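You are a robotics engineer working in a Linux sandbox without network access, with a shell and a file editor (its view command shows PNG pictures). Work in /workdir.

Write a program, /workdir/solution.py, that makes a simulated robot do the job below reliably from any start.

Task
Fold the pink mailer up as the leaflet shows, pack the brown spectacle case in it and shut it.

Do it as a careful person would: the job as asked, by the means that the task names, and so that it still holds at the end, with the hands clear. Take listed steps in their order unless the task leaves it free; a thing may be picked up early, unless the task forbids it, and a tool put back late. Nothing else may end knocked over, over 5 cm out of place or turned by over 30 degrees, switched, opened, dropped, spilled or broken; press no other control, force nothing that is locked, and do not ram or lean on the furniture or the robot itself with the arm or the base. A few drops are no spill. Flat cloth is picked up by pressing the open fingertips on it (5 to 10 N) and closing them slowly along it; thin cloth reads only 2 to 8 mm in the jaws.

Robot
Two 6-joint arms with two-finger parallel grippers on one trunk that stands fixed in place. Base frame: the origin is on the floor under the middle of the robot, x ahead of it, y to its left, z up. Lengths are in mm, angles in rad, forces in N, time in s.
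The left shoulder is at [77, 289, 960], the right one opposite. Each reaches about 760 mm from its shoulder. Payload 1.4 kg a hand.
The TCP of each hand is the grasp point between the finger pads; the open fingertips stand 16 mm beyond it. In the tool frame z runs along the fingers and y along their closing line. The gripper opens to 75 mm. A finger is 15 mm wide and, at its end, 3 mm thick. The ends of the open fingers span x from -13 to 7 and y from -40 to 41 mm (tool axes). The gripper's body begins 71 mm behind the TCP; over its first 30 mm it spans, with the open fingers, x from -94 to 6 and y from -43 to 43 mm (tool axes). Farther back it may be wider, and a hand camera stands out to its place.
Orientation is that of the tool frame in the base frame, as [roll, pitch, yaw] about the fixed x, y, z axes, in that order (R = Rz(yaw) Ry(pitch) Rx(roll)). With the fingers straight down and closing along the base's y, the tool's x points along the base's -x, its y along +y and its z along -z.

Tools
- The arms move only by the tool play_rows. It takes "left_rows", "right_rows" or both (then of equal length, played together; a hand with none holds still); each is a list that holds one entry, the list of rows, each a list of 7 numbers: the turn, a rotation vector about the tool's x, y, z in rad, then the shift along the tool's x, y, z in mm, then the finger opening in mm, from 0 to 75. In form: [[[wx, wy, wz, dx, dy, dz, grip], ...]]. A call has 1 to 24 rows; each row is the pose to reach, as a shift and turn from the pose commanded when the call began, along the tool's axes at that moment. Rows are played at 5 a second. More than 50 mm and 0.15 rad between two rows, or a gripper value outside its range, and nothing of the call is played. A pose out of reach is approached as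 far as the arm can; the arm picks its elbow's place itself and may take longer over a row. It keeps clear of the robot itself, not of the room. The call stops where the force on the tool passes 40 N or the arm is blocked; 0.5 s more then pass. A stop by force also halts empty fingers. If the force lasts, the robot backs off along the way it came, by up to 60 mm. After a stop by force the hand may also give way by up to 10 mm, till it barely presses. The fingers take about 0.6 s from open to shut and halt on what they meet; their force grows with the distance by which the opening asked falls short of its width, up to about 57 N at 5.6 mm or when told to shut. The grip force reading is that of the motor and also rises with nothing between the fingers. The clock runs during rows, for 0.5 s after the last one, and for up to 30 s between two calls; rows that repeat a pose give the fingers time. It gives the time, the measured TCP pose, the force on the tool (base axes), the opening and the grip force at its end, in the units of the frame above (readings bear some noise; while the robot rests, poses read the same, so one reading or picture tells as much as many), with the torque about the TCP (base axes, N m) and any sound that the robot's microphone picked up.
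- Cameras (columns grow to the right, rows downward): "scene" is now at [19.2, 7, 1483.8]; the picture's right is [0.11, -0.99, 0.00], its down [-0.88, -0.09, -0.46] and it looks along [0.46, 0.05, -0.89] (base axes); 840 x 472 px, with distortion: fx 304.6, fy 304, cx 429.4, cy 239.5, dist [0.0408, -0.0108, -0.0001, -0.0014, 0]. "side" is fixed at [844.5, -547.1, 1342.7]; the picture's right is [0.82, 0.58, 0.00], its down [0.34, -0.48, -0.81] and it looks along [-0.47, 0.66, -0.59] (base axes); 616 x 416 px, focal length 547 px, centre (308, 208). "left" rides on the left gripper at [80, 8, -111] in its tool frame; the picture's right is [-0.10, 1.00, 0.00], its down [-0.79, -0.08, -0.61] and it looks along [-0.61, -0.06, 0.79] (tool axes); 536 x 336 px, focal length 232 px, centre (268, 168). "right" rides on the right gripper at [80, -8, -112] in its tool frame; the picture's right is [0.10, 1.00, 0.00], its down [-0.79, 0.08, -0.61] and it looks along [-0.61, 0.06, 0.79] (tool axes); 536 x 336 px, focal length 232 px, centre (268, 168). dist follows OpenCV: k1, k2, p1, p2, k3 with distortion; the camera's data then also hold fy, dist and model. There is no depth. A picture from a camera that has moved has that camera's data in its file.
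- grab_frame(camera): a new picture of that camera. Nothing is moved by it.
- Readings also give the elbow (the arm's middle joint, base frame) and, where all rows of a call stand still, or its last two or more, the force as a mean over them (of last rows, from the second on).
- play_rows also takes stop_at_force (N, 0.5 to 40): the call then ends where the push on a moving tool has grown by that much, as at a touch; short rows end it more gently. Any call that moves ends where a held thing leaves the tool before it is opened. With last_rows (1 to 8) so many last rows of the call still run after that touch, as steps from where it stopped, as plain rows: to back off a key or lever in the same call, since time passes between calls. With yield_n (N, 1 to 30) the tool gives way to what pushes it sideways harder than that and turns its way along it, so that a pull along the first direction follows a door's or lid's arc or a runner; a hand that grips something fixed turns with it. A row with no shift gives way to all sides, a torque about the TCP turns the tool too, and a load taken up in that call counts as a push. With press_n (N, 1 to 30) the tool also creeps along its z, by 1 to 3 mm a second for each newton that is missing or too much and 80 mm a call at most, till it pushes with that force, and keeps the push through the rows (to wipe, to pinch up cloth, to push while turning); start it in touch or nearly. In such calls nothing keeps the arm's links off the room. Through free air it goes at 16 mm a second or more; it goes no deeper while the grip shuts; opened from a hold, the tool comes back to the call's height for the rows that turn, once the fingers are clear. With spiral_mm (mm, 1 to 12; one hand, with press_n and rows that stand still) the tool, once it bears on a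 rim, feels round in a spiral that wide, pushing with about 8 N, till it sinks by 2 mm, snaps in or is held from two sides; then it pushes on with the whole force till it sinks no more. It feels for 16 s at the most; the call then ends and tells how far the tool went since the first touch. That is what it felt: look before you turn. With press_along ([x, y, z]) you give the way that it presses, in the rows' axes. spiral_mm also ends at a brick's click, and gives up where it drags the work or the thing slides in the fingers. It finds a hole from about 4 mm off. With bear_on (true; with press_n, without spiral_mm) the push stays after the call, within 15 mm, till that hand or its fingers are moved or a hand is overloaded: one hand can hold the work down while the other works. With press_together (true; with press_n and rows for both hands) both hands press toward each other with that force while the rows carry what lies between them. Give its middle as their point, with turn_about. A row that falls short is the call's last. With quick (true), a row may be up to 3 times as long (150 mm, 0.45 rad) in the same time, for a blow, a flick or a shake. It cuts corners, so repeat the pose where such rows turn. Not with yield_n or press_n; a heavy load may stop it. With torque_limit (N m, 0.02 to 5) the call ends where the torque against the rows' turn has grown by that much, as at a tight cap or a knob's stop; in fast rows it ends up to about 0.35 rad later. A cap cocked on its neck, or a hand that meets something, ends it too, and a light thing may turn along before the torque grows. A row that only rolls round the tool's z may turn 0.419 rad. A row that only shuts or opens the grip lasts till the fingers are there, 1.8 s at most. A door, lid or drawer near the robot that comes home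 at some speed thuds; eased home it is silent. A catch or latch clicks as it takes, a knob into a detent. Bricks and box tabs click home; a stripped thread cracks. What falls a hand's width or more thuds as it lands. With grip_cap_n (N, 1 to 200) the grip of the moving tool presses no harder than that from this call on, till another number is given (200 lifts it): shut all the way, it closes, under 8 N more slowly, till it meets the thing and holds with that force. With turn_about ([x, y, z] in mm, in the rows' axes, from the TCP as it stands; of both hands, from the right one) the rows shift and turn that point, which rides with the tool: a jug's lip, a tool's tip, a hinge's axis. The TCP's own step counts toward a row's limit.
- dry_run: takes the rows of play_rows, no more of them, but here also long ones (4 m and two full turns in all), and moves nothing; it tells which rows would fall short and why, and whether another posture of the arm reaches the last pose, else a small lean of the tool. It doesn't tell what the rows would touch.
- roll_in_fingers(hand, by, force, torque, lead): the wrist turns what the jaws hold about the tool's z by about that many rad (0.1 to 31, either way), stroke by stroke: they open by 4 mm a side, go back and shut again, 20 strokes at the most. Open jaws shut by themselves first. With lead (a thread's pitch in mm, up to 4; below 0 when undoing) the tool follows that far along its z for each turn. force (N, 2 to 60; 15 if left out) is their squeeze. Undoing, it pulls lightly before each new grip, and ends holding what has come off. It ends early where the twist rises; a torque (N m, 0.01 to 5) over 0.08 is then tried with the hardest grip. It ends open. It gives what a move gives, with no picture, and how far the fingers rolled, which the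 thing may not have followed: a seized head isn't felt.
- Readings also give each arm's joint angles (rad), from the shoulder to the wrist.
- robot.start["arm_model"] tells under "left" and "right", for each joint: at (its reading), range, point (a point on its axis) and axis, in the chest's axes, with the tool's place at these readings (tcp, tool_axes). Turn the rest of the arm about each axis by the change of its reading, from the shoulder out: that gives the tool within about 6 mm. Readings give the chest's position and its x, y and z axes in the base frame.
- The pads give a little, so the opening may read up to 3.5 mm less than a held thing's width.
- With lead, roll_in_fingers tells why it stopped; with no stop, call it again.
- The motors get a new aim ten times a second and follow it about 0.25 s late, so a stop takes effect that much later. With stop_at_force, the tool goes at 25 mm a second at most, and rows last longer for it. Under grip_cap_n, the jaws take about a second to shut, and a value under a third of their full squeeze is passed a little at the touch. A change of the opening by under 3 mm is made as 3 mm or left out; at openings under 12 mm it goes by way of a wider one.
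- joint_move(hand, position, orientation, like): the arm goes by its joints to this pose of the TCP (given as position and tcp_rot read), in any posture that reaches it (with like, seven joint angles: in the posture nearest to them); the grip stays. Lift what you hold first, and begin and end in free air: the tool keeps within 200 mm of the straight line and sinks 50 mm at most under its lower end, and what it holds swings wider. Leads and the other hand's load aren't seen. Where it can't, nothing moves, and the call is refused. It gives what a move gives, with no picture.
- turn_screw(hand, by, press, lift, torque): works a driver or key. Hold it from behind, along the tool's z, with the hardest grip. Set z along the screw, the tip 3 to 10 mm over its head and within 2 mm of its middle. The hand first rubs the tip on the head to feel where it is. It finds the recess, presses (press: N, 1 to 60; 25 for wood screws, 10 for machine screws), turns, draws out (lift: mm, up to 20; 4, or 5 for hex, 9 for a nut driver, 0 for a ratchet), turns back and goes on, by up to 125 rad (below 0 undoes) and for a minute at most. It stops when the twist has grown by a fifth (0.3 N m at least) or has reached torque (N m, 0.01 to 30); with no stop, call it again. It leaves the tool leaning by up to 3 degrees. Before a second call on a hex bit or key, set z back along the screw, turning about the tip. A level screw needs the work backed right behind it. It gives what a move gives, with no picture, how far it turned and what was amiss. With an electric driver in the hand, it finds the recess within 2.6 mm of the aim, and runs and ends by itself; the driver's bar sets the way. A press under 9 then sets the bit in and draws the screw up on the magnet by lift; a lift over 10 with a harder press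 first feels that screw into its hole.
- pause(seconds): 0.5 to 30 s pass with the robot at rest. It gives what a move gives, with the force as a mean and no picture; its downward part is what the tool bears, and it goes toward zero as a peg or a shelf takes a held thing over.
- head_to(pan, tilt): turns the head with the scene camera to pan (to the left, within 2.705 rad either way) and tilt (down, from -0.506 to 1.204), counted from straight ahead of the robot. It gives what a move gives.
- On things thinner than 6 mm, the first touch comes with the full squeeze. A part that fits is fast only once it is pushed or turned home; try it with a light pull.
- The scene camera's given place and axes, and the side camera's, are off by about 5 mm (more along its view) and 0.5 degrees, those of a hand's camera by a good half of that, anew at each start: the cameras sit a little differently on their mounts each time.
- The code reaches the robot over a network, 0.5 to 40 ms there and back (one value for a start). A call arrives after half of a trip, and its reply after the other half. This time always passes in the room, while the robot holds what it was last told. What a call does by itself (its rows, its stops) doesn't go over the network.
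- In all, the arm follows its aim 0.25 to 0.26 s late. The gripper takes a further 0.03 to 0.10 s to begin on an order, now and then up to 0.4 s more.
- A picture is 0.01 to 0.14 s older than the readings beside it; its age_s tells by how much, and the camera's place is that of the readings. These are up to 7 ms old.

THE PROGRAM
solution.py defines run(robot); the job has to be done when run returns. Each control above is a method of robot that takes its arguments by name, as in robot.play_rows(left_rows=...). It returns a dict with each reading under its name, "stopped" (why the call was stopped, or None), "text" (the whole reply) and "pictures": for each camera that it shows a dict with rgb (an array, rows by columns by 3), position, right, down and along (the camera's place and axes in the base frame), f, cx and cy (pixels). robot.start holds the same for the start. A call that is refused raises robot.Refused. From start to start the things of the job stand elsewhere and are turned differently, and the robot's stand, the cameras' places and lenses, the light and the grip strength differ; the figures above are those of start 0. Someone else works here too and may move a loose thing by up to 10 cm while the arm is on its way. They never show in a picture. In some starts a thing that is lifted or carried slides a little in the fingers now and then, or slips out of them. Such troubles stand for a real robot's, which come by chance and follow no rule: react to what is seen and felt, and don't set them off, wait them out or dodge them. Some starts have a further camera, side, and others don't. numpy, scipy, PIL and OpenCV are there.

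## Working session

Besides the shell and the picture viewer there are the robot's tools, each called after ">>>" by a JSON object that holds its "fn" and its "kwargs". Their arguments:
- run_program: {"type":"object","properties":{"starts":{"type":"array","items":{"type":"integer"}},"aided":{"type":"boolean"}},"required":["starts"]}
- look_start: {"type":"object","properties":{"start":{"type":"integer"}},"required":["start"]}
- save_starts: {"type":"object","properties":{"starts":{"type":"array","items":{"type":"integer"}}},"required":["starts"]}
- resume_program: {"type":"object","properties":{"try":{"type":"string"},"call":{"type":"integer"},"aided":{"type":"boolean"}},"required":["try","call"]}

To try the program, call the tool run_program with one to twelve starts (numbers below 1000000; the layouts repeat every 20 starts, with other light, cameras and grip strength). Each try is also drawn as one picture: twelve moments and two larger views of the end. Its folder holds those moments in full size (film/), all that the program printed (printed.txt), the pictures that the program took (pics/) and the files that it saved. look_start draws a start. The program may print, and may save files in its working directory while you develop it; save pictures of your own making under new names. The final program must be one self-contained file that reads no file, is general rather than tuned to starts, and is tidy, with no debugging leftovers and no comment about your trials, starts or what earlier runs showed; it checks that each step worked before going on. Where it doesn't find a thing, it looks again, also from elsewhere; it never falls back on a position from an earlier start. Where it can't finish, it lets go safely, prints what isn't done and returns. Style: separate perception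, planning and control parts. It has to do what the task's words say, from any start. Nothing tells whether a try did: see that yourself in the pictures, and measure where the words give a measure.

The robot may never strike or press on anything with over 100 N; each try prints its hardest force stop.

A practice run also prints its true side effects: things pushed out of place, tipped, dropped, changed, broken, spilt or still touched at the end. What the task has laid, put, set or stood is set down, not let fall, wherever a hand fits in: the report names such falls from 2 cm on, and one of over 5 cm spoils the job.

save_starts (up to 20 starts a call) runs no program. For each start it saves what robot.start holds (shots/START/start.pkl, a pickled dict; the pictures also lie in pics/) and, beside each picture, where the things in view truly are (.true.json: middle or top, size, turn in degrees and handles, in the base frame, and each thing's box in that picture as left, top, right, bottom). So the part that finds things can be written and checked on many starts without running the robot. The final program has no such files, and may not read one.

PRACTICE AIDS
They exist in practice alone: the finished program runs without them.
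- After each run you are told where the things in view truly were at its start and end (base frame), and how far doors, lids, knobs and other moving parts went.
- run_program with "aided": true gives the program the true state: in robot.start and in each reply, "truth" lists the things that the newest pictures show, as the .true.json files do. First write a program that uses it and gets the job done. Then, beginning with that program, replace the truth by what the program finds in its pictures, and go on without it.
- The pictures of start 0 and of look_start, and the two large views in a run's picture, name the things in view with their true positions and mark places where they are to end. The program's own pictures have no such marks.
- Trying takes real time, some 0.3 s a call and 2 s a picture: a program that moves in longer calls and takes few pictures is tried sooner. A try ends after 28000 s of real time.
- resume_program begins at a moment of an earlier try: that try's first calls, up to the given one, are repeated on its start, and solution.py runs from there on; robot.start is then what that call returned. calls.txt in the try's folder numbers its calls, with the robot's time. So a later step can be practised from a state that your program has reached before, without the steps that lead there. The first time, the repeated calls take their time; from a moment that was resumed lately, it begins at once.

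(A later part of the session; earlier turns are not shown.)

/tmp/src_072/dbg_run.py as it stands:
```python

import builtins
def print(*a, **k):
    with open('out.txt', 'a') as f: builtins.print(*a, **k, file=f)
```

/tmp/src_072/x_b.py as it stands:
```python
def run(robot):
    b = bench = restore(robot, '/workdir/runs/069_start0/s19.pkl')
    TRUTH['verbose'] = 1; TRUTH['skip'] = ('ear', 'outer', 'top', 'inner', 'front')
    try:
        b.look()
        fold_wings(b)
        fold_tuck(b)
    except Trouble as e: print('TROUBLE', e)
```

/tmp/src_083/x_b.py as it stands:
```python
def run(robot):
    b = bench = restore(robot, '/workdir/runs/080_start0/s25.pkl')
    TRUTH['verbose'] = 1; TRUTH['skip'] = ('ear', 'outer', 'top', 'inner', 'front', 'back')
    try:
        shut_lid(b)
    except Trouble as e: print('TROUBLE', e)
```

```bash
cd /workdir/src; cat p3_arm.py p5_control.py p7_job.py p9_main.py
```

```text
# ------------------------------------------------------------------ the arms' model

SIDES = {"left": 1, "right": -1}
OPEN = 75.0
TIP = np.array([2.0, 0, 16])
TIP_EDGE = np.array([8.0, 0, 16])
APEXES = np.array([[4.3, -40.2, 16], [4.3, 40.2, 16]])
STIFFNESS = np.array([80, 80, 80, 10, 10, 10.0])
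BACKLASH = np.radians([0.14, 0.05, 0.03, 0.04, 0.07, 0.05])


class Arm:
    """Kinematics of one arm, with the errors that its own camera has shown."""
    JOINTS = [0, 1, 3, 4, 5, 6]
    ERROR_SPREAD = np.array([0.8, 0.8, 0.8, 2, 2, 4, 0.3, 0.3, 0.3, 2, 2, 4])

    def __init__(self, start, side):
        model = start["arm_model"][side]
        chest = pose(np.array(start["chest axes"]).T, start["chest position"])
        self.side = side
        self.home = np.array(model["at"])[self.JOINTS]
        self.limits = np.array(model["range"])[self.JOINTS].T + [[0.05], [-0.05]]
        self.points = apply(chest, np.array(model["point"])[self.JOINTS])
        self.axes = [unit(chest[:3, :3] @ model["axis"][j]) for j in self.JOINTS]
        tool = Rotation.from_matrix(np.array(model["tool_axes"]).T).as_matrix()
        self.tool = chest @ pose(tool, model["tcp"])
        self.errors = np.zeros(len(self.ERROR_SPREAD))
        self.mount = inverse(read_pose(start, side)) @ camera_pose(start["pictures"][side])

    def chain(self, joints):
        """The tool's pose, and a point on each joint's axis with its direction."""
        frame, points, axes = np.eye(4), [], []
        for point, axis, angle in zip(self.points, self.axes, joints - self.home):
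            points.append(apply(frame, point))
            axes.append(frame[:3, :3] @ axis)
            step = rotation(axis * angle)
            frame = frame @ pose(step, point - step @ point)
        return frame @ self.tool, np.array(points), np.array(axes)

    def jacobian(self, joints):
        frame, points, axes = self.chain(joints)
        return frame, np.vstack([np.cross(axes, frame[:3, 3] - points).T, axes.T])

    def true_pose(self, joints):
        return self.chain(joints + np.radians(self.errors[:6]))[0]

    def true_mount(self):
        return self.mount @ nudge(self.errors[6:])

    def true_camera(self, joints):
        return self.true_pose(joints) @ self.true_mount()

    def solve(self, goal, joints, true=True):
        """The joint readings nearest to the given ones for a pose, and by how much they miss."""
        weights = np.array([1, 1, 1, 200, 200, 200.0])
        for _ in range(40):
            frame, jacobian = self.jacobian(joints + true * np.radians(self.errors[:6]))
            miss = weights * np.r_[goal[:3, 3] - frame[:3, 3],
                                   rotation_vector(goal[:3, :3] @ frame[:3, :3].T)]
            if np.linalg.norm(miss) < 0.05:
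                break
            jacobian = jacobian * weights[:, None]
            step = np.linalg.solve(jacobian.T @ jacobian + 25 * np.eye(6), jacobian.T @ miss)
            joints = np.clip(joints + step * min(1, 0.4 / np.abs(step).max()), *self.limits)
        return joints, np.linalg.norm(miss)

    def read_joints(self, reading):
        joints = np.array(reading[f"{self.side}_joint angles"])[self.JOINTS]
        return self.solve(read_pose(reading, self.side), joints, true=False)[0]


def read_pose(reading, side):
    return pose(Rotation.from_euler("xyz", reading[f"{side}_tcp_rot"]).as_matrix(),
                reading[f"{side}_position"])


def camera_pose(picture):
    axes = np.c_[picture["right"], picture["down"], picture["along"]]
    return pose(Rotation.from_matrix(axes).as_matrix(), picture["position"])


def finger_corners(side, opening):
    """The hull of one finger in the tool's frame; side is +1 or -1 along its y."""
    sections = ((16, -2, 2.5), (0, -15, 6), (-20, -33, 14), (-40, -59, 22), (-56, -92, 28))
    return np.array([(x, side * (opening / 2 + y), z)
                     for z, back, thick in sections for x in (back, 8) for y in (0, thick)])


PALM = np.array([(x, y, z) for x in (-100, 10) for y in (-45, 45) for z in (-56, -90)])
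CAMERA_BODY = np.array([(x, y, z) for x in (55, 100) for y in (-30, 30) for z in (-84, -135)])


# ------------------------------------------------------------------ control


class Trouble(Exception):
    """A step of the job can't be done."""


NO_LOAD = np.zeros((2, 3))


class Way:
    """One stage of a hand's path: its pose, its opening, and the force that a point of it exerts.

    drive is the direction in which it has to push harder if that point lags behind.
    """

    def __init__(self, tool, opening=None, point=TIP, force=0, drive=0, torque=0):
        self.tool, self.opening, self.point = tool, opening, point
        self.force, self.drive, self.torque = np.zeros((3, 3)) + np.broadcast_arrays(force, drive, torque, X)[:3]

    def place(self):
        return apply(self.tool, self.point)

    def shifted(self, shift):
        return Way(pose(np.eye(3), shift) @ self.tool, self.opening, self.point)

    def raised(self, height):
        return self.shifted(Z * height)

    def backed(self, length):
        return self.shifted(-self.tool[:3, 2] * length)

    def pushing(self, more, drive=0):
        return Way(self.tool, self.opening, self.point, self.force + more, self.drive + drive, self.torque)


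def rows_between(a, b):
    change = difference(a, b)
    return 1 + int(max(np.linalg.norm(change[3:]) / 45, np.linalg.norm(change[:3]) / 8))


def in_step(paths):
    """Both hands' lists as one list of pairs, the shorter one drawn out."""
    length = max(map(len, paths.values()))
    return [{side: path[max((k + 1) * len(path) // length - 1, 0)] for side, path in paths.items()}
            for k in range(length)]


class Hands:
    """Moves both soft arms, making up for their sag, their friction and the loads wanted."""
    FRICTION = np.radians([0.36, 0.72, 0.5, 0.36, 0.48, 0.36])
    SAG = np.radians([0, 0.05, -0.12, 0.03, -0.03, 0])

    def __init__(self, robot):
        self.robot, self.reading = robot, robot.start
        self.arms = {side: Arm(robot.start, side) for side in SIDES}
        self.commanded = {side: read_pose(robot.start, side) for side in SIDES}
        self.sense = {side: np.zeros(6) for side in SIDES}
        self.aim = {side: self.joints(side) for side in SIDES}
        self.goal = dict(self.aim)
        self.load = dict.fromkeys(SIDES, NO_LOAD)
        self.opening = dict.fromkeys(SIDES, OPEN)
        self.astray, self.unsure = set(), set()

    def joints(self, side):
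        return self.arms[side].read_joints(self.reading) - BACKLASH * self.sense[side]

    def tool(self, side):
        return self.arms[side].true_pose(self.joints(side))

    def width(self, side):
        return self.reading[f"{side}_grip_width"]

    def trace(self, side, frame, ways, step):
        """The joint angles, load and opening at even steps along straight stages."""
        arm, joints = self.arms[side], self.goal[side]
        last, stages = (arm.true_pose(joints), self.load[side], self.opening[side]), []
        for way in ways:
            tool, force = frame @ way.tool, frame[:3, :3] @ way.force
            load = np.array([force, np.cross(tool[:3, :3] @ way.point, force) + frame[:3, :3] @ way.torque])
            opening = last[2] if way.opening is None else way.opening
            change = difference(last[0], tool)
            count = 1 + int(max(np.linalg.norm(change[3:]) / step, np.linalg.norm(change[:3]) / 7,
                                np.linalg.norm(force - last[1][0]) / 4, abs(opening - last[2]) / 25))
            for share in np.arange(1, count + 1) / count:
                joints, miss = arm.solve(last[0] @ nudge(change * share), joints)
                if miss > 3:
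                    raise Trouble(f"the {side} hand can't reach its place")
                stages.append((joints, last[1] + (load - last[1]) * share,
                               last[2] + (opening - last[2]) * share))
            last = (tool, load, opening)
        return stages

    def follow(self, frame, paths, step=12, grip=None, **options):
        """Each hand named passes through its ways, which are given in the frame."""
        for side in self.astray & set(paths):
            self.set_anew(side)
        paths = {side: self.trace(side, frame, ways, step) for side, ways in paths.items()}
        if grip is not None:
            paths = {side: [(joints, load, grip) for joints, load, _ in stages]
                     for side, stages in paths.items()}
        self.play(paths, **options)

    def drive(self, frame, paths, step=6, most=14):
        """Follows the ways one by one, pushing harder or less hard by how far each hand lags."""
        extra = dict.fromkeys(paths, 0.0)
        for ways in zip(*paths.values()):
            ways = dict(zip(paths, ways))
            self.follow(frame, {side: [way.pushing(way.drive * extra[side])]
                                for side, way in ways.items()}, step)
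            for side, way in ways.items():
                lag = (way.place() - apply(inverse(frame) @ self.tool(side), way.point)) @ way.drive
                extra[side] = np.clip(extra[side] + 0.22 * lag, -way.force @ way.drive, most)
                self.on_step(side, frame, way, extra[side])

    def chase(self, frame, paths, most=14):
        """Follows the ways one by one, aiming beyond them by how far each hand lags in any direction."""
        lead = {side: np.zeros(3) for side in paths}
        for ways in zip(*paths.values()):
            ways = dict(zip(paths, ways))
            self.follow(frame, {side: [way.shifted(lead[side]).pushing(way.force)]
                                for side, way in ways.items()}, 6)
            for side, way in ways.items():
                lead[side] += 0.7 * (way.place() - apply(inverse(frame) @ self.tool(side), way.point))
                lead[side] *= most / max(np.linalg.norm(lead[side]), most)
                self.on_step(side, frame, way, np.linalg.norm(lead[side]))

    def on_step(self, *a): pass

    def grip(self, side, opening, cap=200, rows=3):
        self.play({side: [(self.goal[side], self.load[side], opening)] * rows}, grip_cap_n=cap)

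    def swing(self, **goals):
        """Each hand named goes by its joints to a (joint angles, opening), in free air."""
        paths = {}
        for side, (joints, opening) in goals.items():
            off = difference(self.commanded[side], read_pose(self.reading, side))
            if side in self.astray | self.unsure or np.linalg.norm(off * [4, 4, 4, 1, 1, 1]) > 18:
                self.set_anew(side)
            count = 1 + int(np.abs((joints - self.goal[side]) * [2, 2, 2, 1, 1, 1]).max() / 0.12)
            paths[side] = [(self.goal[side] + (joints - self.goal[side]) * (k + 1) / count,
                            NO_LOAD, opening) for k in range(count)]
        self.play(paths)

    def back_off(self):
        """Whatever the arms were last told, the jaws open a little; low hands draw back and rise."""
        self.opening, rows = {side: min(self.width(side) + (40 if self.width(side) > 1 else 0), OPEN) for side in SIDES}, {}
        for side in SIDES:
            tool = read_pose(self.reading, side)
            back, up = np.array([-Z, tool[2, :3]]) * (tool[2, 3] < TABLE_Z + 190)
            shifts = [back * a + up * b for a, b in ((0, 0), (0, 0), (0, 0), (20, 3), (45, 10), (65, 35), (75, 70))]
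            rows[f"{side}_rows"] = [[[0, 0, 0, *shift.tolist(), self.opening[side]] for shift in shifts]]
        self.reading = self.robot.play_rows(**rows, grip_cap_n=200)
        self.astray.update(SIDES)

    def set_anew(self, side):
        """After a move that fell short, gives the arm a known aim again, close to where it is."""
        arm, now = self.arms[side], read_pose(self.reading, side)
        self.astray.discard(side)
        self.unsure.add(side)
        self.commanded[side] = now
        for shift in (Z * 10, unit(arm.points[1] + Z * 300 - now[:3, 3]) * 30):
            tool = pose(np.eye(3), shift) @ now
            try:
                self.reading = self.robot.joint_move(
                    hand=side, position=tool[:3, 3].tolist(), like=self.reading[f"{side}_joint angles"],
                    orientation=Rotation.from_matrix(tool[:3, :3]).as_euler("xyz").tolist())
            except self.robot.Refused:
                continue
            self.commanded[side] = tool
            self.unsure.discard(side)
            break
        self.sense[side], self.load[side] = np.zeros(6), NO_LOAD
        self.aim[side] = self.goal[side] = arm.solve(self.commanded[side], self.joints(side), true=False)[0]

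    def aims(self, side, stages):
        """What to ask of the joints so that they come to the stages' angles and loads."""
        arm, result = self.arms[side], []
        for joints, load, opening in stages:
            change = joints - self.goal[side]
            self.sense[side] = np.where(np.abs(change) > 0.001, np.sign(change), self.sense[side])
            lead = arm.jacobian(joints)[1].T @ load.ravel() / 1000 / STIFFNESS
            aim = np.clip(joints + lead + self.FRICTION * self.sense[side] + self.SAG, *arm.limits)
            count = rows_between(arm.chain(self.aim[side])[0], arm.chain(aim)[0])
            result += [(arm.chain(self.aim[side] + (aim - self.aim[side]) * (k + 1) / count)[0],
                        opening) for k in range(count)]
            self.aim[side], self.goal[side] = aim, joints
            self.load[side], self.opening[side] = load, opening
        return result

    def row(self, side, tool, opening):
        step = difference(self.commanded[side], tool)
        return [*np.radians(step[:3]).tolist(), *step[3:].tolist(), float(opening)]

    def play(self, paths, **options):
        """Plays the stages, going on when a flap leaves the jaws and giving up at any other stop."""
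        queue = in_step({side: self.aims(side, stages) for side, stages in paths.items()})
        while queue:
            batch = [step for step in queue[:24] if step.keys() == queue[0].keys()]
            rows = {f"{side}_rows": [[self.row(side, *step[side]) for step in batch]] for side in batch[0]}
            self.reading = self.robot.play_rows(**rows, **options)
            self.on_reply()
            stop = self.reading["stopped"]
            if stop and "left the tool" in stop:
                row = re.search(r"row (\d+)", stop)
                queue = queue[int(row[1]) - 1 if row else 0:]
                queue = self.taking_up(queue[0]) + queue[1:]
            elif stop or "out of reach" in self.reading["text"]:
                self.astray.update(SIDES)
                raise Trouble(stop or "a hand fell short of its place")
            else:
                self.commanded.update({side: tool for side, (tool, _) in batch[-1].items()})
                queue = queue[len(batch):]

    def taking_up(self, step):
        """The steps by which both hands regain their aims, which a stop has set to their readings."""
        paths = {}
        for side in SIDES:
            now, held = read_pose(self.reading, side), self.arms[side].chain(self.aim[side])[0]
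            tool, opening = step.get(side, (held, self.opening[side]))
            count = rows_between(now, tool)
            paths[side] = [(between(now, tool, (k + 1) / count), opening) for k in range(count)]
            self.commanded[side] = now
        self.unsure.update(SIDES)
        return in_step(paths)

    def on_reply(self): pass


# ------------------------------------------------------------------ hands and eyes together

ROOM = np.eye(4)
OTHER = {"left": "right", "right": "left"}
LOOKOUTS = {"left": 205, "right": -30}


class Bench:
    """The hands and cameras, with what is known about the mailer."""

    def __init__(self, robot):
        self.robot, self.hands = robot, Hands(robot)
        self.arms = self.hands.arms
        self.frame, self.table, self.packed = None, None, False
        self.angles = dict.fromkeys(NAMES[1:], 0.0)
        self.watching, self.entries = set(), {}
        self.scene = camera_pose(robot.start["pictures"]["scene"])
        self.table_colour = dict.fromkeys(["scene", *SIDES])

    def rest(self, *sides):
        self.watching -= set(sides)
        self.hands.swing(**{side: (rest_joints(self.arms[side]), OPEN) for side in sides})

    def peer(self, side, place):
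        """A picture of a place by a hand's camera."""
        arm = self.arms[side]
        self.hands.swing(**{side: (lookout_joints(arm, place, bearing(arm.points[1] - place), 360), OPEN)})
        self.watching.add(side)
        return self.view(side)

    def withdraw(self, *sides):
        """The hands go to where their cameras overlook the mailer."""
        target, yaw = apply(self.frame, [0, 20, 20]), heading(self.frame)
        self.hands.swing(**{side: (lookout_joints(self.arms[side], target, yaw + LOOKOUTS[side]), OPEN)
                            for side in sides})
        self.watching |= set(sides)

    def view(self, camera):
        """A new picture, with the hands masked out."""
        self.shot = self.robot.grab_frame(camera=camera)
        place = (self.scene if camera == "scene"
                 else self.arms[camera].true_camera(self.hands.joints(camera)))
        view = View(self.shot["pictures"][camera], place, self.table_colour[camera])
        self.table_colour[camera] = view.table_colour
        for side in SIDES:
            width = self.hands.width(side)
            for part in (finger_corners(1, width), finger_corners(-1, width), PALM, CAMERA_BODY):
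                if side != camera or part is not CAMERA_BODY:
                    view.hide(apply(self.hands.tool(side), part))
        return view

    def survey(self):
        """Finds the flat blank and learns the errors of the arms and cameras from views of it."""
        self.rest(*SIDES)
        scene = self.view("scene")
        frame = Fit([scene], find_blank(scene)[0], {}, [0.01, 0.01, 4, 10, 10, 0.01]).frame
        sightings = {side: [] for side in SIDES}
        for side, arm in self.arms.items():
            for joints in survey_joints(arm, frame):
                try:
                    self.hands.swing(**{side: (joints, OPEN)})
                except Trouble:
                    continue
                view = self.view(side)
                guess, _ = find_blank(view, heading(frame) + np.arange(-12, 13, 3))
                fit = Fit([view], guess, {}, [4, 4, 4, 15, 15, 15], reaches=(24, 16, 8, 4, 2.5))
                if fit.share > 0.75:
                    sightings[side].append(Sighting(self.hands.joints(side), view, fit))
            self.rest(side)
        self.frame, miss = calibrate(self.arms, sightings, frame)
        print('calibrated', [len(s) for s in sightings.values()], round(miss, 2))
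        scene.slack = np.array([0.5, 0.5, 0.5, 6, 6, 8])
        self.scene = scene.camera = Fit([scene], self.frame, {}, np.full(6, 0.01)).cameras[0]
        self.table = find_table(scene, self.frame)

    def look(self, shift=12):
        """Takes the hands off and finds the mailer and its angles anew."""
        self.withdraw(*SIDES)
        views = [self.view(camera) for camera in ("left", "right", "scene")]
        for view in views:
            view.slack = np.array([0.2, 0.2, 0.2, 1.5, 1.5, 1.5])
        self.views = views
        self.estimate(views, shift)

    def estimate(self, views, shift):
        fit = Fit(views, self.frame, self.angles, [0.01, 0.01, shift / 3, shift, shift, 0.01])
        self.frame = fit.frame
        return fit

    def approach(self, frame=None, **ways):
        """Each hand named goes by its joints to a way in free air."""
        if self.watching - set(ways):
            self.rest(*self.watching - set(ways))
        self.watching, goals = set(), {}
        for side, way in ways.items():
            arm = self.arms[side]
            joints, miss = arm.solve((self.frame if frame is None else frame) @ way.tool, arm.home)
            if miss > 3:
                raise Trouble(f"the {side} hand can't reach its place")
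            goals[side] = (joints, way.opening)
        self.hands.swing(**goals)

    def move(self, side, ways, **options):
        self.hands.follow(self.frame, {side: ways}, **options)

    def reaches(self, side, way, tolerance, **options):
        """Moves a hand to a way and tells whether it has got there."""
        self.move(side, [way], **options)
        rep(self, side, 'reach', way.point, cams=())
        return np.linalg.norm(self.here(side, way.point).place() - way.place()) < tolerance

    def move_both(self, **paths):
        self.hands.follow(self.frame, paths)

    def drive(self, most=14, **paths):
        self.hands.drive(self.frame, paths, most=most)

    def chase(self, **paths):
        self.hands.chase(self.frame, paths)

    def hold(self, side, ways):
        self.approach(**{side: ways[0]})
        self.move(side, ways[1:])
        self.entries[side] = ways[:-1]

    def here(self, side, point=TIP):
        """The way that a hand has truly come to."""
        return Way(inverse(self.frame) @ self.hands.tool(side), self.hands.opening[side], point)

    def leave(self, side):
        """The hand stops pushing, lifts a little and goes out by the way that it came."""
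        way = self.here(side)
        self.move(side, [way, way.raised(30)])
        self.move(side, [self.entries[side][0].raised(10)])

    def rise(self, height, *sides):
        """The hands stop pushing and go straight up from where they are."""
        here = {side: Way(self.hands.tool(side)) for side in sides}
        self.hands.follow(ROOM, {side: [way, way.raised(height)] for side, way in here.items()})

    def attempt(self, step, *details):
        """Does a step; returns whether it ran to its end, and else frees the hands."""
        try:
            step(self, *details)
            return True
        except (Trouble, self.robot.Refused) as trouble:
            print(f"{step.__name__}: {trouble}")
            self.hands.back_off()
            return False

def is_near(frame, goal, turned, shifted):
    off = difference(goal, frame)
    return abs(off[2]) < turned and np.linalg.norm(off[3:]) < shifted


def agenda(bench):
    """Every step in its order: whether it is done, how often it may be tried, and what it takes."""
    angles, work, packing = bench.angles, work_frame(bench.table), packing_frame(bench.table)
    flat = max(angles.values()) < 30
    yield not flat or is_near(bench.frame, work, 6, 20), 8, slide_blank, work
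    for side in SIDES:
        yield angles[f"{side} top"] + angles[f"{side} inner"] > 14, 5, lift_side_flap, side
    yield angles["front"] > 15, 4, lift_front_wall
    yield angles["back"] > 35, 4, scoop_back_wall
    yield angles["back"] > 62, 4, raise_back_wall
    yield angles["front"] > 70, 4, raise_front_wall
    closed = {side: is_closed(angles, side) for side in SIDES}
    begun = angles["right top"] > 30
    yield all(closed.values()) or is_near(bench.frame, work, 8, 25), 6, shift_tray, work
    for side in SIDES:
        ears = [ear for ear in (f"{side} back ear", f"{side} front ear") if angles[ear] < (55 if begun else 68)]
        yield closed[side] or not ears, 4, fold_ears, side, ears
    for side in ("right", "left"):
        yield angles[f"{side} top"] > 30, 4, crease_side_wall, side
        yield closed["right"] or angles["back"] > 74 and angles["front"] > 82, 4, square_walls
        yield closed[side], 4, close_side_wall, side
    yield bench.packed, 4, pack_case
    yield angles["lid"] > 70 or is_near(bench.frame, packing, 8, 25), 5, shift_tray, packing
    yield min(angles["left wing"], angles["right wing"]) > 30, 3, bend_wings
    for side in SIDES:
        yield angles[f"{side} wing"] > 84, 3, double_wing, side
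    yield angles["tuck"] > 25, 3, bend_tuck
    yield angles["lid"] > 30, 3, crease_lid
    yield angles["lid"] > 76 and angles["tuck"] > 80, 5, shut_lid
    yield angles["lid"] > 87, 3, press_lid


def do_job(bench):
    bench.survey()
    park_case(bench, apply(work_frame(bench.table), PARKING))
    bench.frame = find_blank(bench.view("scene"))[0]
    bench.look()
    go_on(bench)


def go_on(bench):
    tries = Counter()
    while True:
        for done, most, step, *details in agenda(bench):
            if not done:
                break
        else:
            return
        name = " ".join([step.__name__, *(word for word in details if isinstance(word, str))])
        tries[name] += 1
        if tries[name] > most:
            raise Trouble(f"{name} doesn't succeed")
        print('>>', name, tries[name])
        bench.attempt(step, *details)
        bench.look()
```

```bash
cd /workdir/src; cat p8_steps.py; cat x_b.py
```

```text
# ------------------------------------------------------------------ the job


HANDOVER = np.array([540, -60, TABLE_Z])
PARKING = np.array([314, 104, 0])


def locate_case(bench):
    """Finds the case from afar, then from near by with the right hand's camera."""
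    bench.rest(*SIDES)
    case = find_case(bench.view("scene"))
    if case is None:
        raise Trouble("the case can't be found")
    near = find_case(bench.peer("right", case[:3, 3]), case[:3, 3])
    return case if near is None else near


def take_case(bench, side, case, grasp):
    """Grasps the case and lifts it off the table; returns the hand's way in the case's frame."""
    bench.approach(case, **{side: hovering(grasp)})
    bench.hands.follow(case, {side: [grasp.raised(30), grasp]})
    bench.hands.grip(side, 0, 30, 3)
    held = Way(inverse(case) @ bench.hands.tool(side), 0)
    if abs(bench.hands.width(side) - CASE[1]) > 7:
        raise Trouble("the case isn't in the jaws")
    bench.hands.follow(case, {side: [held.raised(18)]})
    return held


def move_case(bench, side, case, grasp, place):
    held, goal = take_case(bench, side, case, grasp), case_frame(bench.arms[side], place, grasp)
    bench.hands.follow(goal, {side: [held.raised(18), held.pushing(-Z * 2)]}, step=16)
    rep(bench, side, 'set', cams=())
    bench.hands.grip(side, OPEN, rows=2)
    bench.hands.follow(goal, {side: [grasp, grasp.raised(30), hovering(grasp)]})


def pull_case(bench, side, case, hook):
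    pulled = hook.shifted(unit(hook.tool[:3, 0] * [1, 1, 0]) * 115)
    bench.approach(case, **{side: hovering(hook)})
    bench.hands.follow(case, {side: [hook.raised(30), hook, pulled, pulled.raised(70)]}, step=8)


def fetch_case(bench, case, place):
    """Brings the case to a place, or at least nearer to the right hand."""
    for side, goal in (("right", place), ("left", HANDOVER)):
        grasp = case_grasp(bench.arms[side], case)
        if grasp:
            return move_case(bench, side, case, grasp, goal)
    for side in ("right", "left"):
        hook = case_hook(bench.arms[side], case)
        if hook:
            return pull_case(bench, side, case, hook)
    raise Trouble("the case is out of reach")


def park_case(bench, place):
    """Sets the case aside, where it's clear of the folding and easy to take."""
    for _ in range(5):
        case = locate_case(bench)
        print('case', case[:2, 3].round(), round(heading(case)), 'goal', place[:2].round(), TRUTH['C']['centre'], TRUTH['C']['yaw'], TRUTH['C']['tilt'])
        if np.linalg.norm(case[:2, 3] - place[:2]) < 25:
            return
        bench.attempt(fetch_case, case, place)
    raise Trouble("the case can't be set aside")


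def slide_blank(bench, work):
    """Two fingertips slide the blank toward the work frame."""
    tracks = drag_tracks(bench.arms, bench.table, bench.frame, work)
    plans = {side: drag_ways(bench.arms[side], track, 9) for side, track in tracks.items()}
    bench.approach(ROOM, **{side: down[0] for side, (down, _) in plans.items()})
    bench.hands.follow(ROOM, {side: down for side, (down, _) in plans.items()})
    bench.hands.drive(ROOM, {side: along for side, (_, along) in plans.items()}, step=10)
    bench.rise(60, *SIDES)
    bench.rest(*SIDES)
    bench.frame = find_blank(bench.view("scene"))[0]


def lift_side_flap(bench, side):
    """Pinches the flat inner wall against its crease and pivots, so that it keeps a set."""
    out = X * -SIDES[side]
    landing = lift_landing(out[:2] * 149.5, out, 57, 270, 15)
    bench.hold(side, landing)
    landed = bench.here(side, landing[0].point)
    bench.move(side, [lift_way(landed, out, tilt) for tilt in (-1.5, -0.5)])
    bench.hands.grip(side, 0, 13, 6)
    for tilts in ((0.5, 1.5, 2.5, 4, 6), (9, 13, 18), (24, 30), (36,), (42,), (48,)):
        ways = [lift_way(landed, out, tilt) for tilt in tilts]
        if bench.hands.width(side) < 35 or not can_reach(bench.arms[side], [bench.frame @ ways[-1].tool]):
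            break
        bench.move(side, ways, grip=0, step=2)
    rep(bench, side, 'up', cams=())
    bench.hands.grip(side, OPEN)
    bench.move(side, [lift_way(landed, out, 15, 5), lift_way(landed, out, 15, 0).raised(50)], grip=OPEN)


def lift_front_wall(bench):
    """The left hand tilts the blank by its flap, so that the right one can take the front wall."""
    outside, under, lifted, lowered = flap_lift_ways()
    bench.hold("left", [outside.raised(90), outside.raised(12), outside, under])
    bench.hands.grip("left", 0, 15, 2)
    bench.move("left", [lifted], grip=0)
    pinch = front_pinch_ways()
    bench.hold("right", [pinch[0].backed(110), pinch[0]])
    rep(bench, 'right', 'under', pinch[0].point); zs(bench)
    bench.move("left", [lowered], grip=0)
    bench.move("right", pinch[1:], grip_cap_n=200)
    bench.hands.grip("right", 0, 30, 2)
    rep(bench, 'right', 'clamp')
    bench.move("left", [under.raised(8)], grip=0)
    bench.hands.grip("left", 36, rows=1)
    bench.move("left", [outside.shifted([-10, 0, 4]), outside.shifted([-20, 0, 60])])
    bench.move("right", [pinch[-1].pushing(-Z * 4)])
    rep(bench, 'right', 'press')
    bench.move("right", [*pinch[-2::-1], pinch[0].backed(110)], grip_cap_n=200)


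def scoop_back_wall(bench):
    """A press on the lifted front wall tips the lid off the table, so that a finger gets under."""
    rests = bench.angles
    hold = holding((-10, -8), 18, 12, 8, -33)
    touch, flat = (at(hold[-1].tool[:3, :3], [-25, -56.5 - 32 * cos(a), BOARD + 32 * sin(a)])
                   for a in (rests["front"], 0))
    bench.hold("right", [touch.raised(70), touch.raised(8), touch, flat.pushing(-Z * 6)])
    rep(bench, 'right', 'seesaw', cams=('side',))
    under = scoop_ways(rests, [8])[0].shifted([4, -4, 0])
    bench.hold("left", [under.shifted([-90, -40, 90]), under.shifted([-72, -5, 25]), under.shifted([-62, 0, 0]), under])
    rep(bench, 'left', 'under', under.point, cams=('side',))
    bench.move("right", [flat, touch.raised(15), hold[-1].raised(45), *hold[1:]])
    rep(bench, 'right', 'hold', cams=('side',))
    bench.drive(left=scoop_ways(rests, [20, 32, 44, 56, 68, 78, 86, 88]))
    rep(bench, 'left', 'end', under.point, cams=('side',))
    back = scoop_ways({**rests, "back": 43}, [70, 55, 43])
    clear = back[-1].shifted([0, 10, -10])
    bench.move("left", [*back, clear, clear.shifted([-85, -10, 25]), clear.shifted([-100, -40, 80])])
    bench.leave("right")


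def raise_back_wall(bench):
    """Folds the back wall far over, so that it springs back to about upright."""
    rests = bench.angles
    rest = rests["back"]
    hold = holding((20, -33), 18, 11, 28, -42)
    bench.hold("right", hold)
    ways = back_wall_ways(rests, [*np.linspace(rest - 8, 110, 8), 119, 128, 136, 143, 149, 152, 152])
    behind = ways[0].shifted(np.array([0, sin(rest), -cos(rest)]) * np.interp(rest, [45, 80], [26, 10]) + Z * 4)
    bench.hold("left", [behind.shifted([-100, -40, 80]), behind.shifted([-80, -5, 15]), behind])
    bench.drive(left=ways, right=braced(hold[-1], ways))
    rep(bench, 'left', 'end', cams=())
    back = back_wall_ways({**rests, "back": 78}, [132, 117, 102, 89, 78])
    bench.move_both(left=back, right=[hold[-1]])
    bench.move("left", [back[-1].shifted([0, 22, -3]), back[-1].shifted([-60, 30, 20]), back[-1].shifted([-110, 15, 60])])
    bench.leave("right")


def raise_front_wall(bench):
    rests = bench.angles
    hold = holding((0, 13), 19, 182, -26, -8)
    ways = front_wall_ways(rests, [*np.linspace(rests["front"], 130, 10), 140, 148, 156, 163, 168, 168])
    bench.hold("left", hold)
    bench.hold("right", [ways[0].shifted([0, -30, 70]), ways[0].shifted([0, -14, 3]), ways[0].shifted([0, -3, 0])])
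    bench.drive(right=ways, left=braced(hold[-1], ways))
    rep(bench, 'right', 'end', cams=())
    back = front_wall_ways({**rests, "front": 90}, [145, 130, 115, 100, 88])
    bench.move_both(right=back, left=[hold[-1]])
    bench.move("right", [back[-1].shifted([0, -15, 5]), back[-1].shifted([20, -25, 70])])
    bench.leave("left")


def fold_ears(bench, side, ears):
    """One hand holds the base while the other bends ears in far enough to stay."""
    rests = dict(bench.angles)
    bench.hold(OTHER[side], holding(*EAR_HOLDS[OTHER[side]]))
    for ear in ears:
        ways = ear_ways(rests, ear, [*np.linspace(rests[ear] - 25, 140, 10), 152, 158])
        above = ways[0].backed(100) if "back" in ear else ways[0].raised(70)
        if ear == ears[0]:
            bench.approach(**{side: above})
        bench.move(side, [above, ways[0].backed(0)])
        bench.drive(**{side: ways[1:]})
        rep(bench, side, 'end', cams=('side',))
        rests[ear] = 78
        back = ear_ways(rests, ear, [140, 120, 100])
        bench.move(side, [*back, back[-1].backed(100)])
    bench.leave(OTHER[side])


def take_front_wall(bench, side):
    grasp = front_grasp(side)
    bench.hold(side, [grasp.raised(90), grasp.raised(30), grasp])
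    bench.hands.grip(side, 0, 15, 3)


def leave_front_wall(bench, side):
    bench.hands.grip(side, front_grasp(side).opening, rows=2)
    bench.move(side, [front_grasp(side).raised(90)])


def shift_tray(bench, goal):
    """Takes the tray by its front wall and slides it to a frame."""
    take_front_wall(bench, "left")
    held = Way(bench.here("left").tool, 0)
    bench.frame = goal
    bench.move("left", [held], step=6)
    leave_front_wall(bench, "left")


def square_walls(bench):
    """Sets front and back wall upright against each other, so that their ears stand low enough for the rolls."""
    come, push = squaring_ways(bench.angles)
    take_front_wall(bench, "right")
    bench.hold("left", come)
    bench.drive(2, left=push)
    rep(bench, 'left', 'end', TIP_EDGE)
    bench.move("left", [push[2].shifted([0, 8, 0]), *come[::-1]])
    leave_front_wall(bench, "right")


def hold_tray(bench, side):
    """A hand keeps the tray in place: by the roll on its side if that is closed, else by the base."""
    if not is_closed(bench.angles, side):
        return bench.hold(side, holding(*WALL_HOLDS[side]))
    grasp = roll_grasp(side)
    bench.hold(side, [grasp.raised(90), grasp.raised(40), grasp])
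    bench.hands.grip(side, 0, 30, 3)
    bench.move(side, [Way(bench.here(side).tool, 0, force=-Z * 10)])


def release_tray(bench, side):
    if is_closed(bench.angles, side):
        bench.move(side, [bench.here(side)])
        bench.hands.grip(side, roll_grasp(side).opening, rows=2)
    bench.leave(side)


def crease_side_wall(bench, side):
    """Breaks in the creases at the outer wall's top and foot, which the softer third one would spare."""
    hold_tray(bench, OTHER[side])
    sheathe = sheathe_ways(side)
    bench.hold(side, [sheathe[0].raised(90), sheathe[0].raised(12), sheathe[0]])
    bench.drive(5, **{side: sheathe[1:]})
    for radius in (51, 54, 57):
        bench.drive(5, **{side: clamp_ways(side, radius)})
        bench.hands.grip(side, 0, 45, 5)
        rep(bench, side, 'clamp', sheathe[-1].point)
        if all(bench.reaches(side, way, 15, step=5, grip=0) for way in crease_ways(side, radius)):
            break
        bench.hands.grip(side, 21)
    bench.hands.grip(side, 30)
    here = bench.here(side)
    bench.move(side, [here.backed(0), here.backed(90)])
    release_tray(bench, OTHER[side])


def crimp_side_wall(bench, side):
    """The shut jaws lean inward till the tabs click, then ease off. Returns whether they did."""
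    for lean in range(0, 37, 4):
        bench.move(side, [crimp_way(side, lean, 57, min(4 + lean / 2, 12))], grip_cap_n=200)
        clicked = "click" in bench.hands.reading["text"]
        if clicked:
            break
    rep(bench, side, f'crimp{lean}')
    for cap in (57, 38, 22, 10):
        bench.move(side, [crimp_way(side, lean + 5, cap, cap / 5)], grip_cap_n=cap)
        bench.hands.grip(side, 0, cap, 2)
    way = crimp_way(side, lean + 5, 0, 0)
    way.opening = bench.hands.width(side) + 14
    bench.move(side, [way], grip_cap_n=200)
    bench.hands.grip(side, way.opening, rows=2)
    bench.move(side, [way.backed(25), way.backed(45), way.backed(45).raised(50)])
    return clicked


def close_side_wall(bench, side):
    """Stands the outer wall up and rolls the inner one over the ears, till its tabs click."""
    rests, other = bench.angles, OTHER[side]
    hold_tray(bench, other)
    stand = stand_ways(side, np.linspace(rests[f"{side} outer"] - 10, 89, 5))
    bench.hold(side, [stand[0].backed(90), stand[0].backed(0)])
    bench.drive(6, **{side: stand[1:] + roll_over_ways(side)})
    for cap in (12, 30):
        bench.move(side, [crimp_way(side, 0, cap, 2)], grip_cap_n=cap)
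        bench.hands.grip(side, 0, cap, 3)
        rep(bench, side, 'squeeze', stand[0].point)
    if bench.hands.width(side) < 5:
        raise Trouble(f"the {side} wall isn't in the jaws")
    release_tray(bench, other)
    bench.rest(other)
    crimp_side_wall(bench, side)


def pack_case(bench):
    case = locate_case(bench)
    grasp = case_grasp(bench.arms["right"], case)
    print('case', case[:2, 3].round(), round(heading(case)), TRUTH['C']['centre'], TRUTH['C']['yaw'])
    if grasp is None:
        fetch_case(bench, case, apply(bench.frame, PARKING))
        return
    seated = seat_way(take_case(bench, "right", case, grasp))
    for shift in ([225, 10, 18], [215, -10, 72], [0, -10, 72]):
        bench.move("right", [seated.shifted(shift)], step=20)
        if abs(bench.hands.width("right") - CASE[1]) > 7:
            raise Trouble("the case has slipped")
        rep(bench, 'right', 'over', cams=())
    bench.move("right", [seated.shifted([0, 0, 55]), seated.raised(8), seated.pushing(-Z * 3)])
    rep(bench, 'right', 'down')
    seated.opening = 62
    bench.hands.grip("right", 62, rows=2)
    bench.move("right", [seated, seated.raised(55), seated.shifted([30, -30, 110])])
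    bench.packed = True


def bend_flaps(bench, flaps, stages):
    """Each hand named takes a flap of the lid and leads it through folds, so that they keep a set."""
    rests = bench.angles
    entries = {side: flap_grip_ways(rests, side, flap) for side, flap in flaps.items()}
    bench.approach(**{side: ways[0] for side, ways in entries.items()})
    bench.move_both(**entries)
    bench.hands.play({side: [(bench.hands.goal[side], NO_LOAD, 0)] * 3 for side in flaps}, grip_cap_n=30)
    for folds in stages:
        ways = {side: turned(rests, folds, flap, entries[side][-1]) for side, flap in flaps.items()}
        press = -Z * 4 / len(flaps) * (folds is not stages[-1])
        bench.hands.follow(bench.frame, {side: [way.pushing(press)] for side, way in ways.items()}, grip=0)
        rep(bench, list(flaps)[0], 'bend')
    bench.move_both(**{side: [way, way, way.backed(60)] for side, way in ways.items()})
    rep(bench, list(flaps)[0], 'free')


def bend_wings(bench):
    bend_flaps(bench, {side: f"{side} wing" for side in SIDES}, WING_FOLDS)


def bend_tuck(bench):
    bend_flaps(bench, {"left": "tuck"}, TUCK_FOLDS)


def fold_tuck(bench):
    """Takes the bent tuck flap well past square, so that it stays nearly level."""
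    push = tuck_ways(bench.angles, [*np.linspace(bench.angles["tuck"], 124, 9), 124])
    back = [way.shifted(0) for way in tuck_ways(bench.angles, (105, 85, 62))]
    bench.hold("left", [push[0].shifted([-40, -30, 35]), push[0].raised(12), push[0].raised(3)])
    bench.drive(6, left=push)
    rep(bench, 'left', 'pushed', push[-1].point)
    bench.move("left", [*back, back[-1].raised(25), back[-1].shifted([-40, -30, 45])])


def double_wing(bench, side):
    """While the other wing is held, a bent wing is folded flat on the lid, so that it stays square."""
    other = OTHER[side]
    hold = flap_grip_ways(bench.angles, other, f"{other} wing")
    come, push, leave = wing_ways(bench.angles, side)
    bench.hold(other, hold)
    bench.hands.grip(other, 0, 30, 3)
    held = Way(hold[-1].tool, 0, force=-Z * 2.5)
    bench.hold(side, come)
    bench.drive(3, **{side: push, other: braced(held, push)})
    bench.hands.grip(side, 0, 40, 3)
    rep(bench, side, 'flat', push[-1].point)
    bench.move(side, leave)
    rep(bench, side, 'free', push[-1].point)
    bench.move(other, [hold[-1], *hold[::-1]])


def crease_lid(bench):
    """Takes the lid down once, so that it stays half shut."""
    ways = lid_crease_ways(bench.angles)
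    bench.hold("right", [ways[0].shifted([15, 5, 35]), ways[0].shifted([0, 6, 8])])
    bench.move("right", ways, step=8)
    rep(bench, 'right', 'lower', TIP_EDGE)
    bench.move("right", [ways[-1].shifted([0, 8, 40]), ways[-1].shifted([0, 30, 85]), ways[-1].shifted([40, 30, 110])])


def shut_lid(bench):
    """The left hand brings the lid down while the right one steers the tuck flap inside the front wall."""
    hook, fold = tuck_crease_ways(bench.angles)
    ajar = hook[0]
    bench.hold("left", [ajar.shifted([-110, 35, 70]), ajar.shifted([0, 22, 28]), ajar.shifted([0, 10, 4])])
    bench.hold("right", [fold[0].shifted([60, -22, 40]), fold[0].shifted([0, -14, 4])])
    bench.chase(left=[ajar] * 3 + hook, right=[fold[0].shifted([0, -y, 4]) for y in (10, 4, 0)] + fold)
    rep(bench, 'right', 'bent', TIP_EDGE)
    hook, tuck = tuck_in_ways()
    bench.move_both(right=[way.shifted(0) for way in fold[-2:1:-2]] + [fold[1].shifted([0, -15, 0])], left=[ajar])
    bench.move("right", [tuck[0].shifted([0, -30, 12]), tuck[0].shifted([0, -3, 8])])
    rep(bench, 'right', 'hop', TIP_EDGE)
    bench.chase(left=hook, right=tuck)
    rep(bench, 'right', 'in', TIP_EDGE)
    way = bench.here("right")
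    bench.move_both(right=[way.shifted([0, -30, 5]), way.shifted([70, -40, 40])], left=[hook_way(78, 4)])
    rep(bench, 'left', 'alone', ajar.point)
    bench.drive(6, left=[hook_way(lid, 4) for lid in (80, 85, 90, 90)])
    rep(bench, 'left', 'shut', ajar.point)
    bench.rise(50, "left")


def pinch_lid(bench):
    """Pinches tuck flap and lid together, takes them down into the tray and presses the lid home."""
    rests = bench.angles
    pinch = pinch_ways(rests)
    bench.hold("left", [pinch[0].shifted([-30, 0, 55]), pinch[0].raised(12), pinch[0]])
    bench.drive(4, left=pinch[1:])
    rep(bench, 'left', 'pinch', pinch[-1].point)
    bench.drive(2, left=carry_ways(rests, pinch[-1]))
    rep(bench, 'left', 'down', pinch[-1].point)
    shut = shutting_ways(pinch[-1])
    bench.drive(4, left=shut)
    rep(bench, 'left', 'shut', shut[-1].point)
    bench.rise(50, "left")


def press_lid(bench):
    """Presses the lid home near its front edge."""
    touch = lid_way(bench.angles["lid"], 0, 92)
    bench.hold("left", [touch.raised(60), touch.raised(10), touch])
    bench.move("left", [lid_way(90, 2, 92), lid_way(90, 10, 92)], step=4)
    rep(bench, 'left', 'home', TIP_EDGE)
    bench.rise(50, "left")
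def main(robot):
    b = restore(robot, '/workdir/runs/094_start1/s25.pkl'); TRUTH['verbose']=1
    b.attempt(fold_tuck); b.look()
    if b.angles['tuck'] > 50: b.attempt(pinch_lid); b.look()
```

```bash
cd /workdir/src; cat dbg.py dbg_run.py mk lib.py; cat ../last ../brief
```

```text
import pickle, time, traceback
np.set_printoptions(suppress=True, linewidth=200)
LOG = []
TRUE_NAMES = {'front wall': 'front', 'back wall': 'back', 'lid': 'lid', 'tuck flap': 'tuck'}
for _s in SIDES:
    TRUE_NAMES.update({f'{_s} outer wall': f'{_s} outer', f'{_s} wall top': f'{_s} top', f'{_s} inner wall': f'{_s} inner', f'{_s} front ear': f'{_s} front ear', f'{_s} back ear': f'{_s} back ear', f'{_s} lid wing': f'{_s} wing'})
def true_frame(truth):
    m = [t for t in truth or [] if t['name'] == 'pink mailer']
    return on_table(*m[0]['centre'][:2], m[0]['yaw']) if m else None
MID = {n: np.r_[(np.min(p[3], 0) + np.max(p[3], 0)) / 2, 0] for n, p in PANELS.items()}
def true_angles(truth):
    seen = {TRUE_NAMES[t['name'][12:]]: t for t in truth or [] if t['name'][12:] in TRUE_NAMES and 'now' in t}
    A = {k: t['now'] for k, t in seen.items()}; F = true_frame(truth)
    stale = [n for n in NAMES[1:] if n not in A and any(carries(n, k) for k in seen)]
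    if stale and F is not None:
        old = TRUTH.get('A', {})
        def res(x):
            P = panel_poses({**A, **dict(zip(stale, x))})
            return np.r_[np.concatenate([apply(F @ P[NAMES.index(k)], MID[k]) - t['centre'] for k, t in seen.items()]), .02 * (x - [old.get(n, 0) for n in stale])]
        A.update(zip(stale, least_squares(res, [old.get(n, 0) + .1 for n in stale]).x))
    return A
def slim(r): return {k: v for k, v in r.items() if k not in ('pictures', 'text', 'truth')}
def dump(robot): pickle.dump(dict(log=LOG, start=robot.start), open('log.pkl', 'wb'))
TRUTH = {}
SHORT = {n: ''.join(w[0] for w in n.split()).upper() if ' ' in n else n for n in NAMES}
def rep(b, side, label, point=TIP, cams=('side',)):
    h = b.hands
    for c in cams:
        r = b.robot.grab_frame(camera=c if TRUTH.get('side', 1) else 'scene'); TRUTH['F'] = true_frame(r['truth']) if true_frame(r['truth']) is not None else TRUTH.get('F')
        TRUTH.setdefault('A', {}).update(true_angles(r['truth']))
    if not cams:
        t = h.reading.get('truth'); TRUTH.setdefault('A', {}).update(true_angles(t))
        if true_frame(t) is not None: TRUTH['F'] = true_frame(t)
    G = inverse(b.frame); T = G @ h.tool(side); want = G @ h.arms[side].true_pose(h.goal[side]); d = difference(b.frame, TRUTH['off'] @ TRUTH['F'])
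    was = TRUTH.get('was', {}); TRUTH['was'] = dict(TRUTH['A'])
    print(f"{label:8s}{side[0]} tip", apply(T, point).round(0), 'err', (apply(T, point) - apply(want, point)).round(0), 'rot', round(np.linalg.norm(difference(want, T)[:3])), 'f', (G[:3, :3] @ h.reading[side + '_contact_force']).round(0),
          f"w{h.width(side):.0f}/{h.reading[side + '_grasp_force']:.0f}N", 'box', d[2:5].round(0), ' '.join(f'{SHORT[k]}={v:.0f}' for k, v in TRUTH['A'].items() if abs(v - was.get(k, 0)) > 1.5))
def zs(b):
    t = b.robot.grab_frame(camera='scene')['truth']
    print('    z', {SHORT[TRUE_NAMES[x['name'][12:]]]: apply(inverse(b.frame), apply(TRUTH['off'], x['centre'])).round(0).tolist() for x in t if x['name'][12:] in ('front wall', 'right front ear', 'left front ear', 'lid')})
def state(b, name='state', quiet=False):
    h = b.hands
    d = dict(clock=h.reading['clock'], frame=b.frame, angles=b.angles, table_colour=b.table_colour, errors={s: a.errors for s, a in h.arms.items()}, mounts={s: a.mount for s, a in h.arms.items()}, arms={s: vars(a) for s, a in h.arms.items()},
             hands={k: getattr(h, k) for k in 'commanded sense aim goal load opening'.split()}, truth=dict(TRUTH), extra={k: v for k, v in vars(b).items() if k not in ('robot', 'hands', 'shot', 'views', 'arms', 'entries')})
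    pickle.dump(d, open(name + '.pkl', 'wb')); quiet or print('STATE', name, 'clock', h.reading['clock'])
class Counted:
    def __init__(s, robot): s._r = robot
    def __getattr__(s, k):
        a = getattr(s._r, k)
        if k in ('start', 'Refused'): return a
        def f(*x, **y):
            TRUTH['calls'] = TRUTH.get('calls', 0) + 1
            return a(*x, **y)
        return f
def restore(robot, path, call=None, cls=None):
    robot = Counted(robot)
    d = pickle.load(open(path, 'rb')); cls = cls or Aided; b = cls.__new__(cls); h = Hands.__new__(Hands)
    ref = Hands(type('R', (), dict(start=pickle.load(open('/workdir/shots/0/start.pkl', 'rb'))))); vars(h).update(vars(ref))
    h.robot, h.reading = robot, robot.start; vars(h).update(d['hands'])
    for s in SIDES: vars(h.arms[s]).update(d['arms'][s])
    b.entries = {}; b.packed = False; vars(b).update(d['extra']); b.robot, b.hands, b.arms = robot, h, h.arms; TRUTH.update(d['truth']); TRUTH['calls'] = call or TRUTH['calls']
    assert abs(d.get('clock', robot.start['clock']) - robot.start['clock']) < .6, 'wrong call'
    return b
def fmt(A): return ' '.join(f'{SHORT[k]}={v:.0f}' for k, v in A.items() if abs(v) > 1.5)
class Aided(Bench):
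    """frame by vision, angles by truth; logs each look"""
    def __init__(self, robot): Bench.__init__(self, Counted(robot)); TRUTH['side'] = 'side' in robot.start['pictures']
    def view(self, camera):
        v = Bench.view(self, camera); t = self.shot.get('truth')
        TRUTH.setdefault('A', {}).update(true_angles(t)); TRUTH['T'] = t
        if true_frame(t) is not None: TRUTH['F'] = true_frame(t)
        for c in t or []:
            if c['name'] == 'brown spectacle case': TRUTH['C'] = c
        return v
    def survey(self):
        Bench.survey(self); TRUTH['off'] = self.frame @ inverse(TRUTH['F'])
    def estimate(self, views, shift):
        before = self.frame, dict(self.angles)
        if 'side' in self.robot.start['pictures'] or TRUTH.get('side', 1):
            try: TRUTH['A'].update(true_angles(self.robot.grab_frame(camera='side')['truth']))
            except self.robot.Refused: TRUTH['side'] = 0; TRUTH['calls'] -= 1
        self.angles = {**self.angles, **TRUTH['A']}; self.frame = ref = TRUTH['off'] @ TRUTH['F']
        fit = Bench.estimate(self, views, 5)
        n = TRUTH['n'] = TRUTH.get('n', 0) + 1
        pickle.dump(dict(views=[(v.picture, v.camera, v.table_colour, v.free) for v in views], before=before, frame=self.frame, angles=self.angles, truth=TRUTH['T']), open(f'look{n:02d}.pkl', 'wb'))
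        print(f"LOOK{n} call {TRUTH.get('calls')} t{self.hands.reading['clock']:.0f} at {self.frame[0,3]:.0f},{self.frame[1,3]:.0f},{heading(self.frame):.0f} moved", difference(before[0], self.frame)[2:5].round(0), 'vs', difference(ref, self.frame)[2:5].round(0), f'{fit.share:.2f}', fmt(self.angles), *(['case', apply(inverse(TRUTH['F']), TRUTH['C']['centre']).round(), round(wrap(2 * (TRUTH['C']['yaw'] - heading(TRUTH['F']))) / 2)] if getattr(self, 'packed', 0) else []))
        state(self, f's{n:02d}', quiet=True)
        return fit
def _on_step(h, side, frame, way, extra):
    if not TRUTH.get('verbose') or not way.drive.any(): return
    t = h.reading.get('truth'); A = TRUTH.setdefault('A', {}); old = dict(A); A.update(true_angles(t))
    if true_frame(t) is not None: TRUTH['F'] = true_frame(t)
    p = apply(inverse(frame) @ h.tool(side), way.point)
    print(f"  {side[0]}", p.round(0), 'err', (p - way.place()).round(0), f'F{np.linalg.norm(way.force):.0f}{extra:+.0f}', 'box', difference(frame, TRUTH['off'] @ TRUTH['F'])[2:5].round(0), ' '.join(f'{SHORT[k]}={v:.0f}' for k, v in A.items() if abs(v - old.get(k, 0)) > .7))
Hands.on_step = _on_step

def _on_reply(h):
    extra = [l for l in h.reading['text'].split('\n') if not l.startswith(('clock', 'left_', 'right_', 'chest', 'head', 'left joints', 'right joints', 'stops so far'))]
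    if extra: print('  !!', f"t{h.reading['clock']:.0f}", extra)
    F = true_frame(h.reading.get('truth'))
    if F is not None:
        d = difference(TRUTH.get('last', F), F)
        if np.linalg.norm(d[2:5] * [2, 1, 1]) > 5:
            fr = [f for f in traceback.extract_stack() if f.name not in ('<module>', 'run', 'main', 'do_job', 'go_on', 'attempt', '_on_reply', 'play') and f.filename == 'solution.py']
            print('  ~~ box', d[2:5].round().astype(int).tolist(), 'call', TRUTH['calls'], fr[0].name, '|', fr[0].line[:70])
        if np.linalg.norm(d[2:5] * [2, 1, 1]) > 5 or 'last' not in TRUTH: TRUTH['last'] = F
    if TRUTH.get('both'):
        print('     ', TRUTH['calls'], *[f"{s[0]} {difference(h.arms[s].chain(h.aim[s])[0], read_pose(h.reading, s)).round()} q{np.degrees(h.joints(s)).round()}" for s in SIDES], [l for l in h.reading['text'].split('\n') if ' joints' in l or 'stops' in l])
Hands.on_reply = _on_reply

import builtins
def print(*a, **k):
    text = ' '.join(map(str, a))
    text = re.sub(r'\[[-\d. ]+\]', lambda m: '[' + ' '.join(str(int(float(x))) if float(x) == int(float(x)) else x for x in m[0][1:-1].split()) + ']', text)
    with open('out.txt', 'a') as f: builtins.print(text, file=f)
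def run(robot):
    try: main(robot)
    except Trouble as e: print('TROUBLE', e)
    except Exception: print('TROUBLE', traceback.format_exc()[-700:].replace('\n', ' '))
#!/bin/sh
cd /workdir/src; cat p[1-9]_*.py dbg.py dbg_run.py "$@" > ../solution.py; python3 -m py_compile ../solution.py
import json, glob, os, sys
for _f in sorted(glob.glob('/workdir/src/p[1-9]_*.py')) + ['/workdir/src/dbg.py']: exec(compile(open(_f).read(), _f, 'exec'))
#!/bin/sh
d=$(ls -d /workdir/runs/* | tail -1); echo $d; cat $d/out.txt; tail -5 $d/printed.txt 2>/dev/null
#!/bin/sh
# brief RUN : one line per step
for d in /workdir/runs/$1*; do echo "=== $d"; grep -h '~~\|^LOOK\|^>>\|TROUBLE\|^case\|^calib\|^[a-z_]*: \|!!' $d/out.txt | python3 -c "
import sys,re
old={};pre=''
for l in sys.stdin:
    l=l.rstrip()
    if l.startswith('>>'): pre+=l[3:]+' ';continue
    if l.startswith('LOOK'):
        A=dict(re.findall(r'(\w+)=(-?\d+)',l));ch=' '.join(f'{k}={v}' for k,v in {**{k:'0' for k in old},**A}.items() if abs(int(v)-int(old.get(k,0)))>2);old=A
        m=re.match(r'LOOK(\d+) call (\d+) t(\d+) at (\S+) moved (\[.*?\]) vs (\[.*?\]) (\S+)',l);c=re.search(r'case.*',l)
        sq=lambda s:re.sub(r'[ .]+',' ',s).replace('[ ','[').replace(' ]',']').replace('-0','0')
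        print(f'{m[1]}@{m[2]} {pre}{m[4]} {sq(m[5])} {ch}',sq(c[0]) if c else '');pre=''
    else: print('   ',re.sub(r'the commanded pose is now the measured one|approached as far as the arm can','',l.strip())[:150])
"; tail -3 $d/printed.txt 2>/dev/null; done
```

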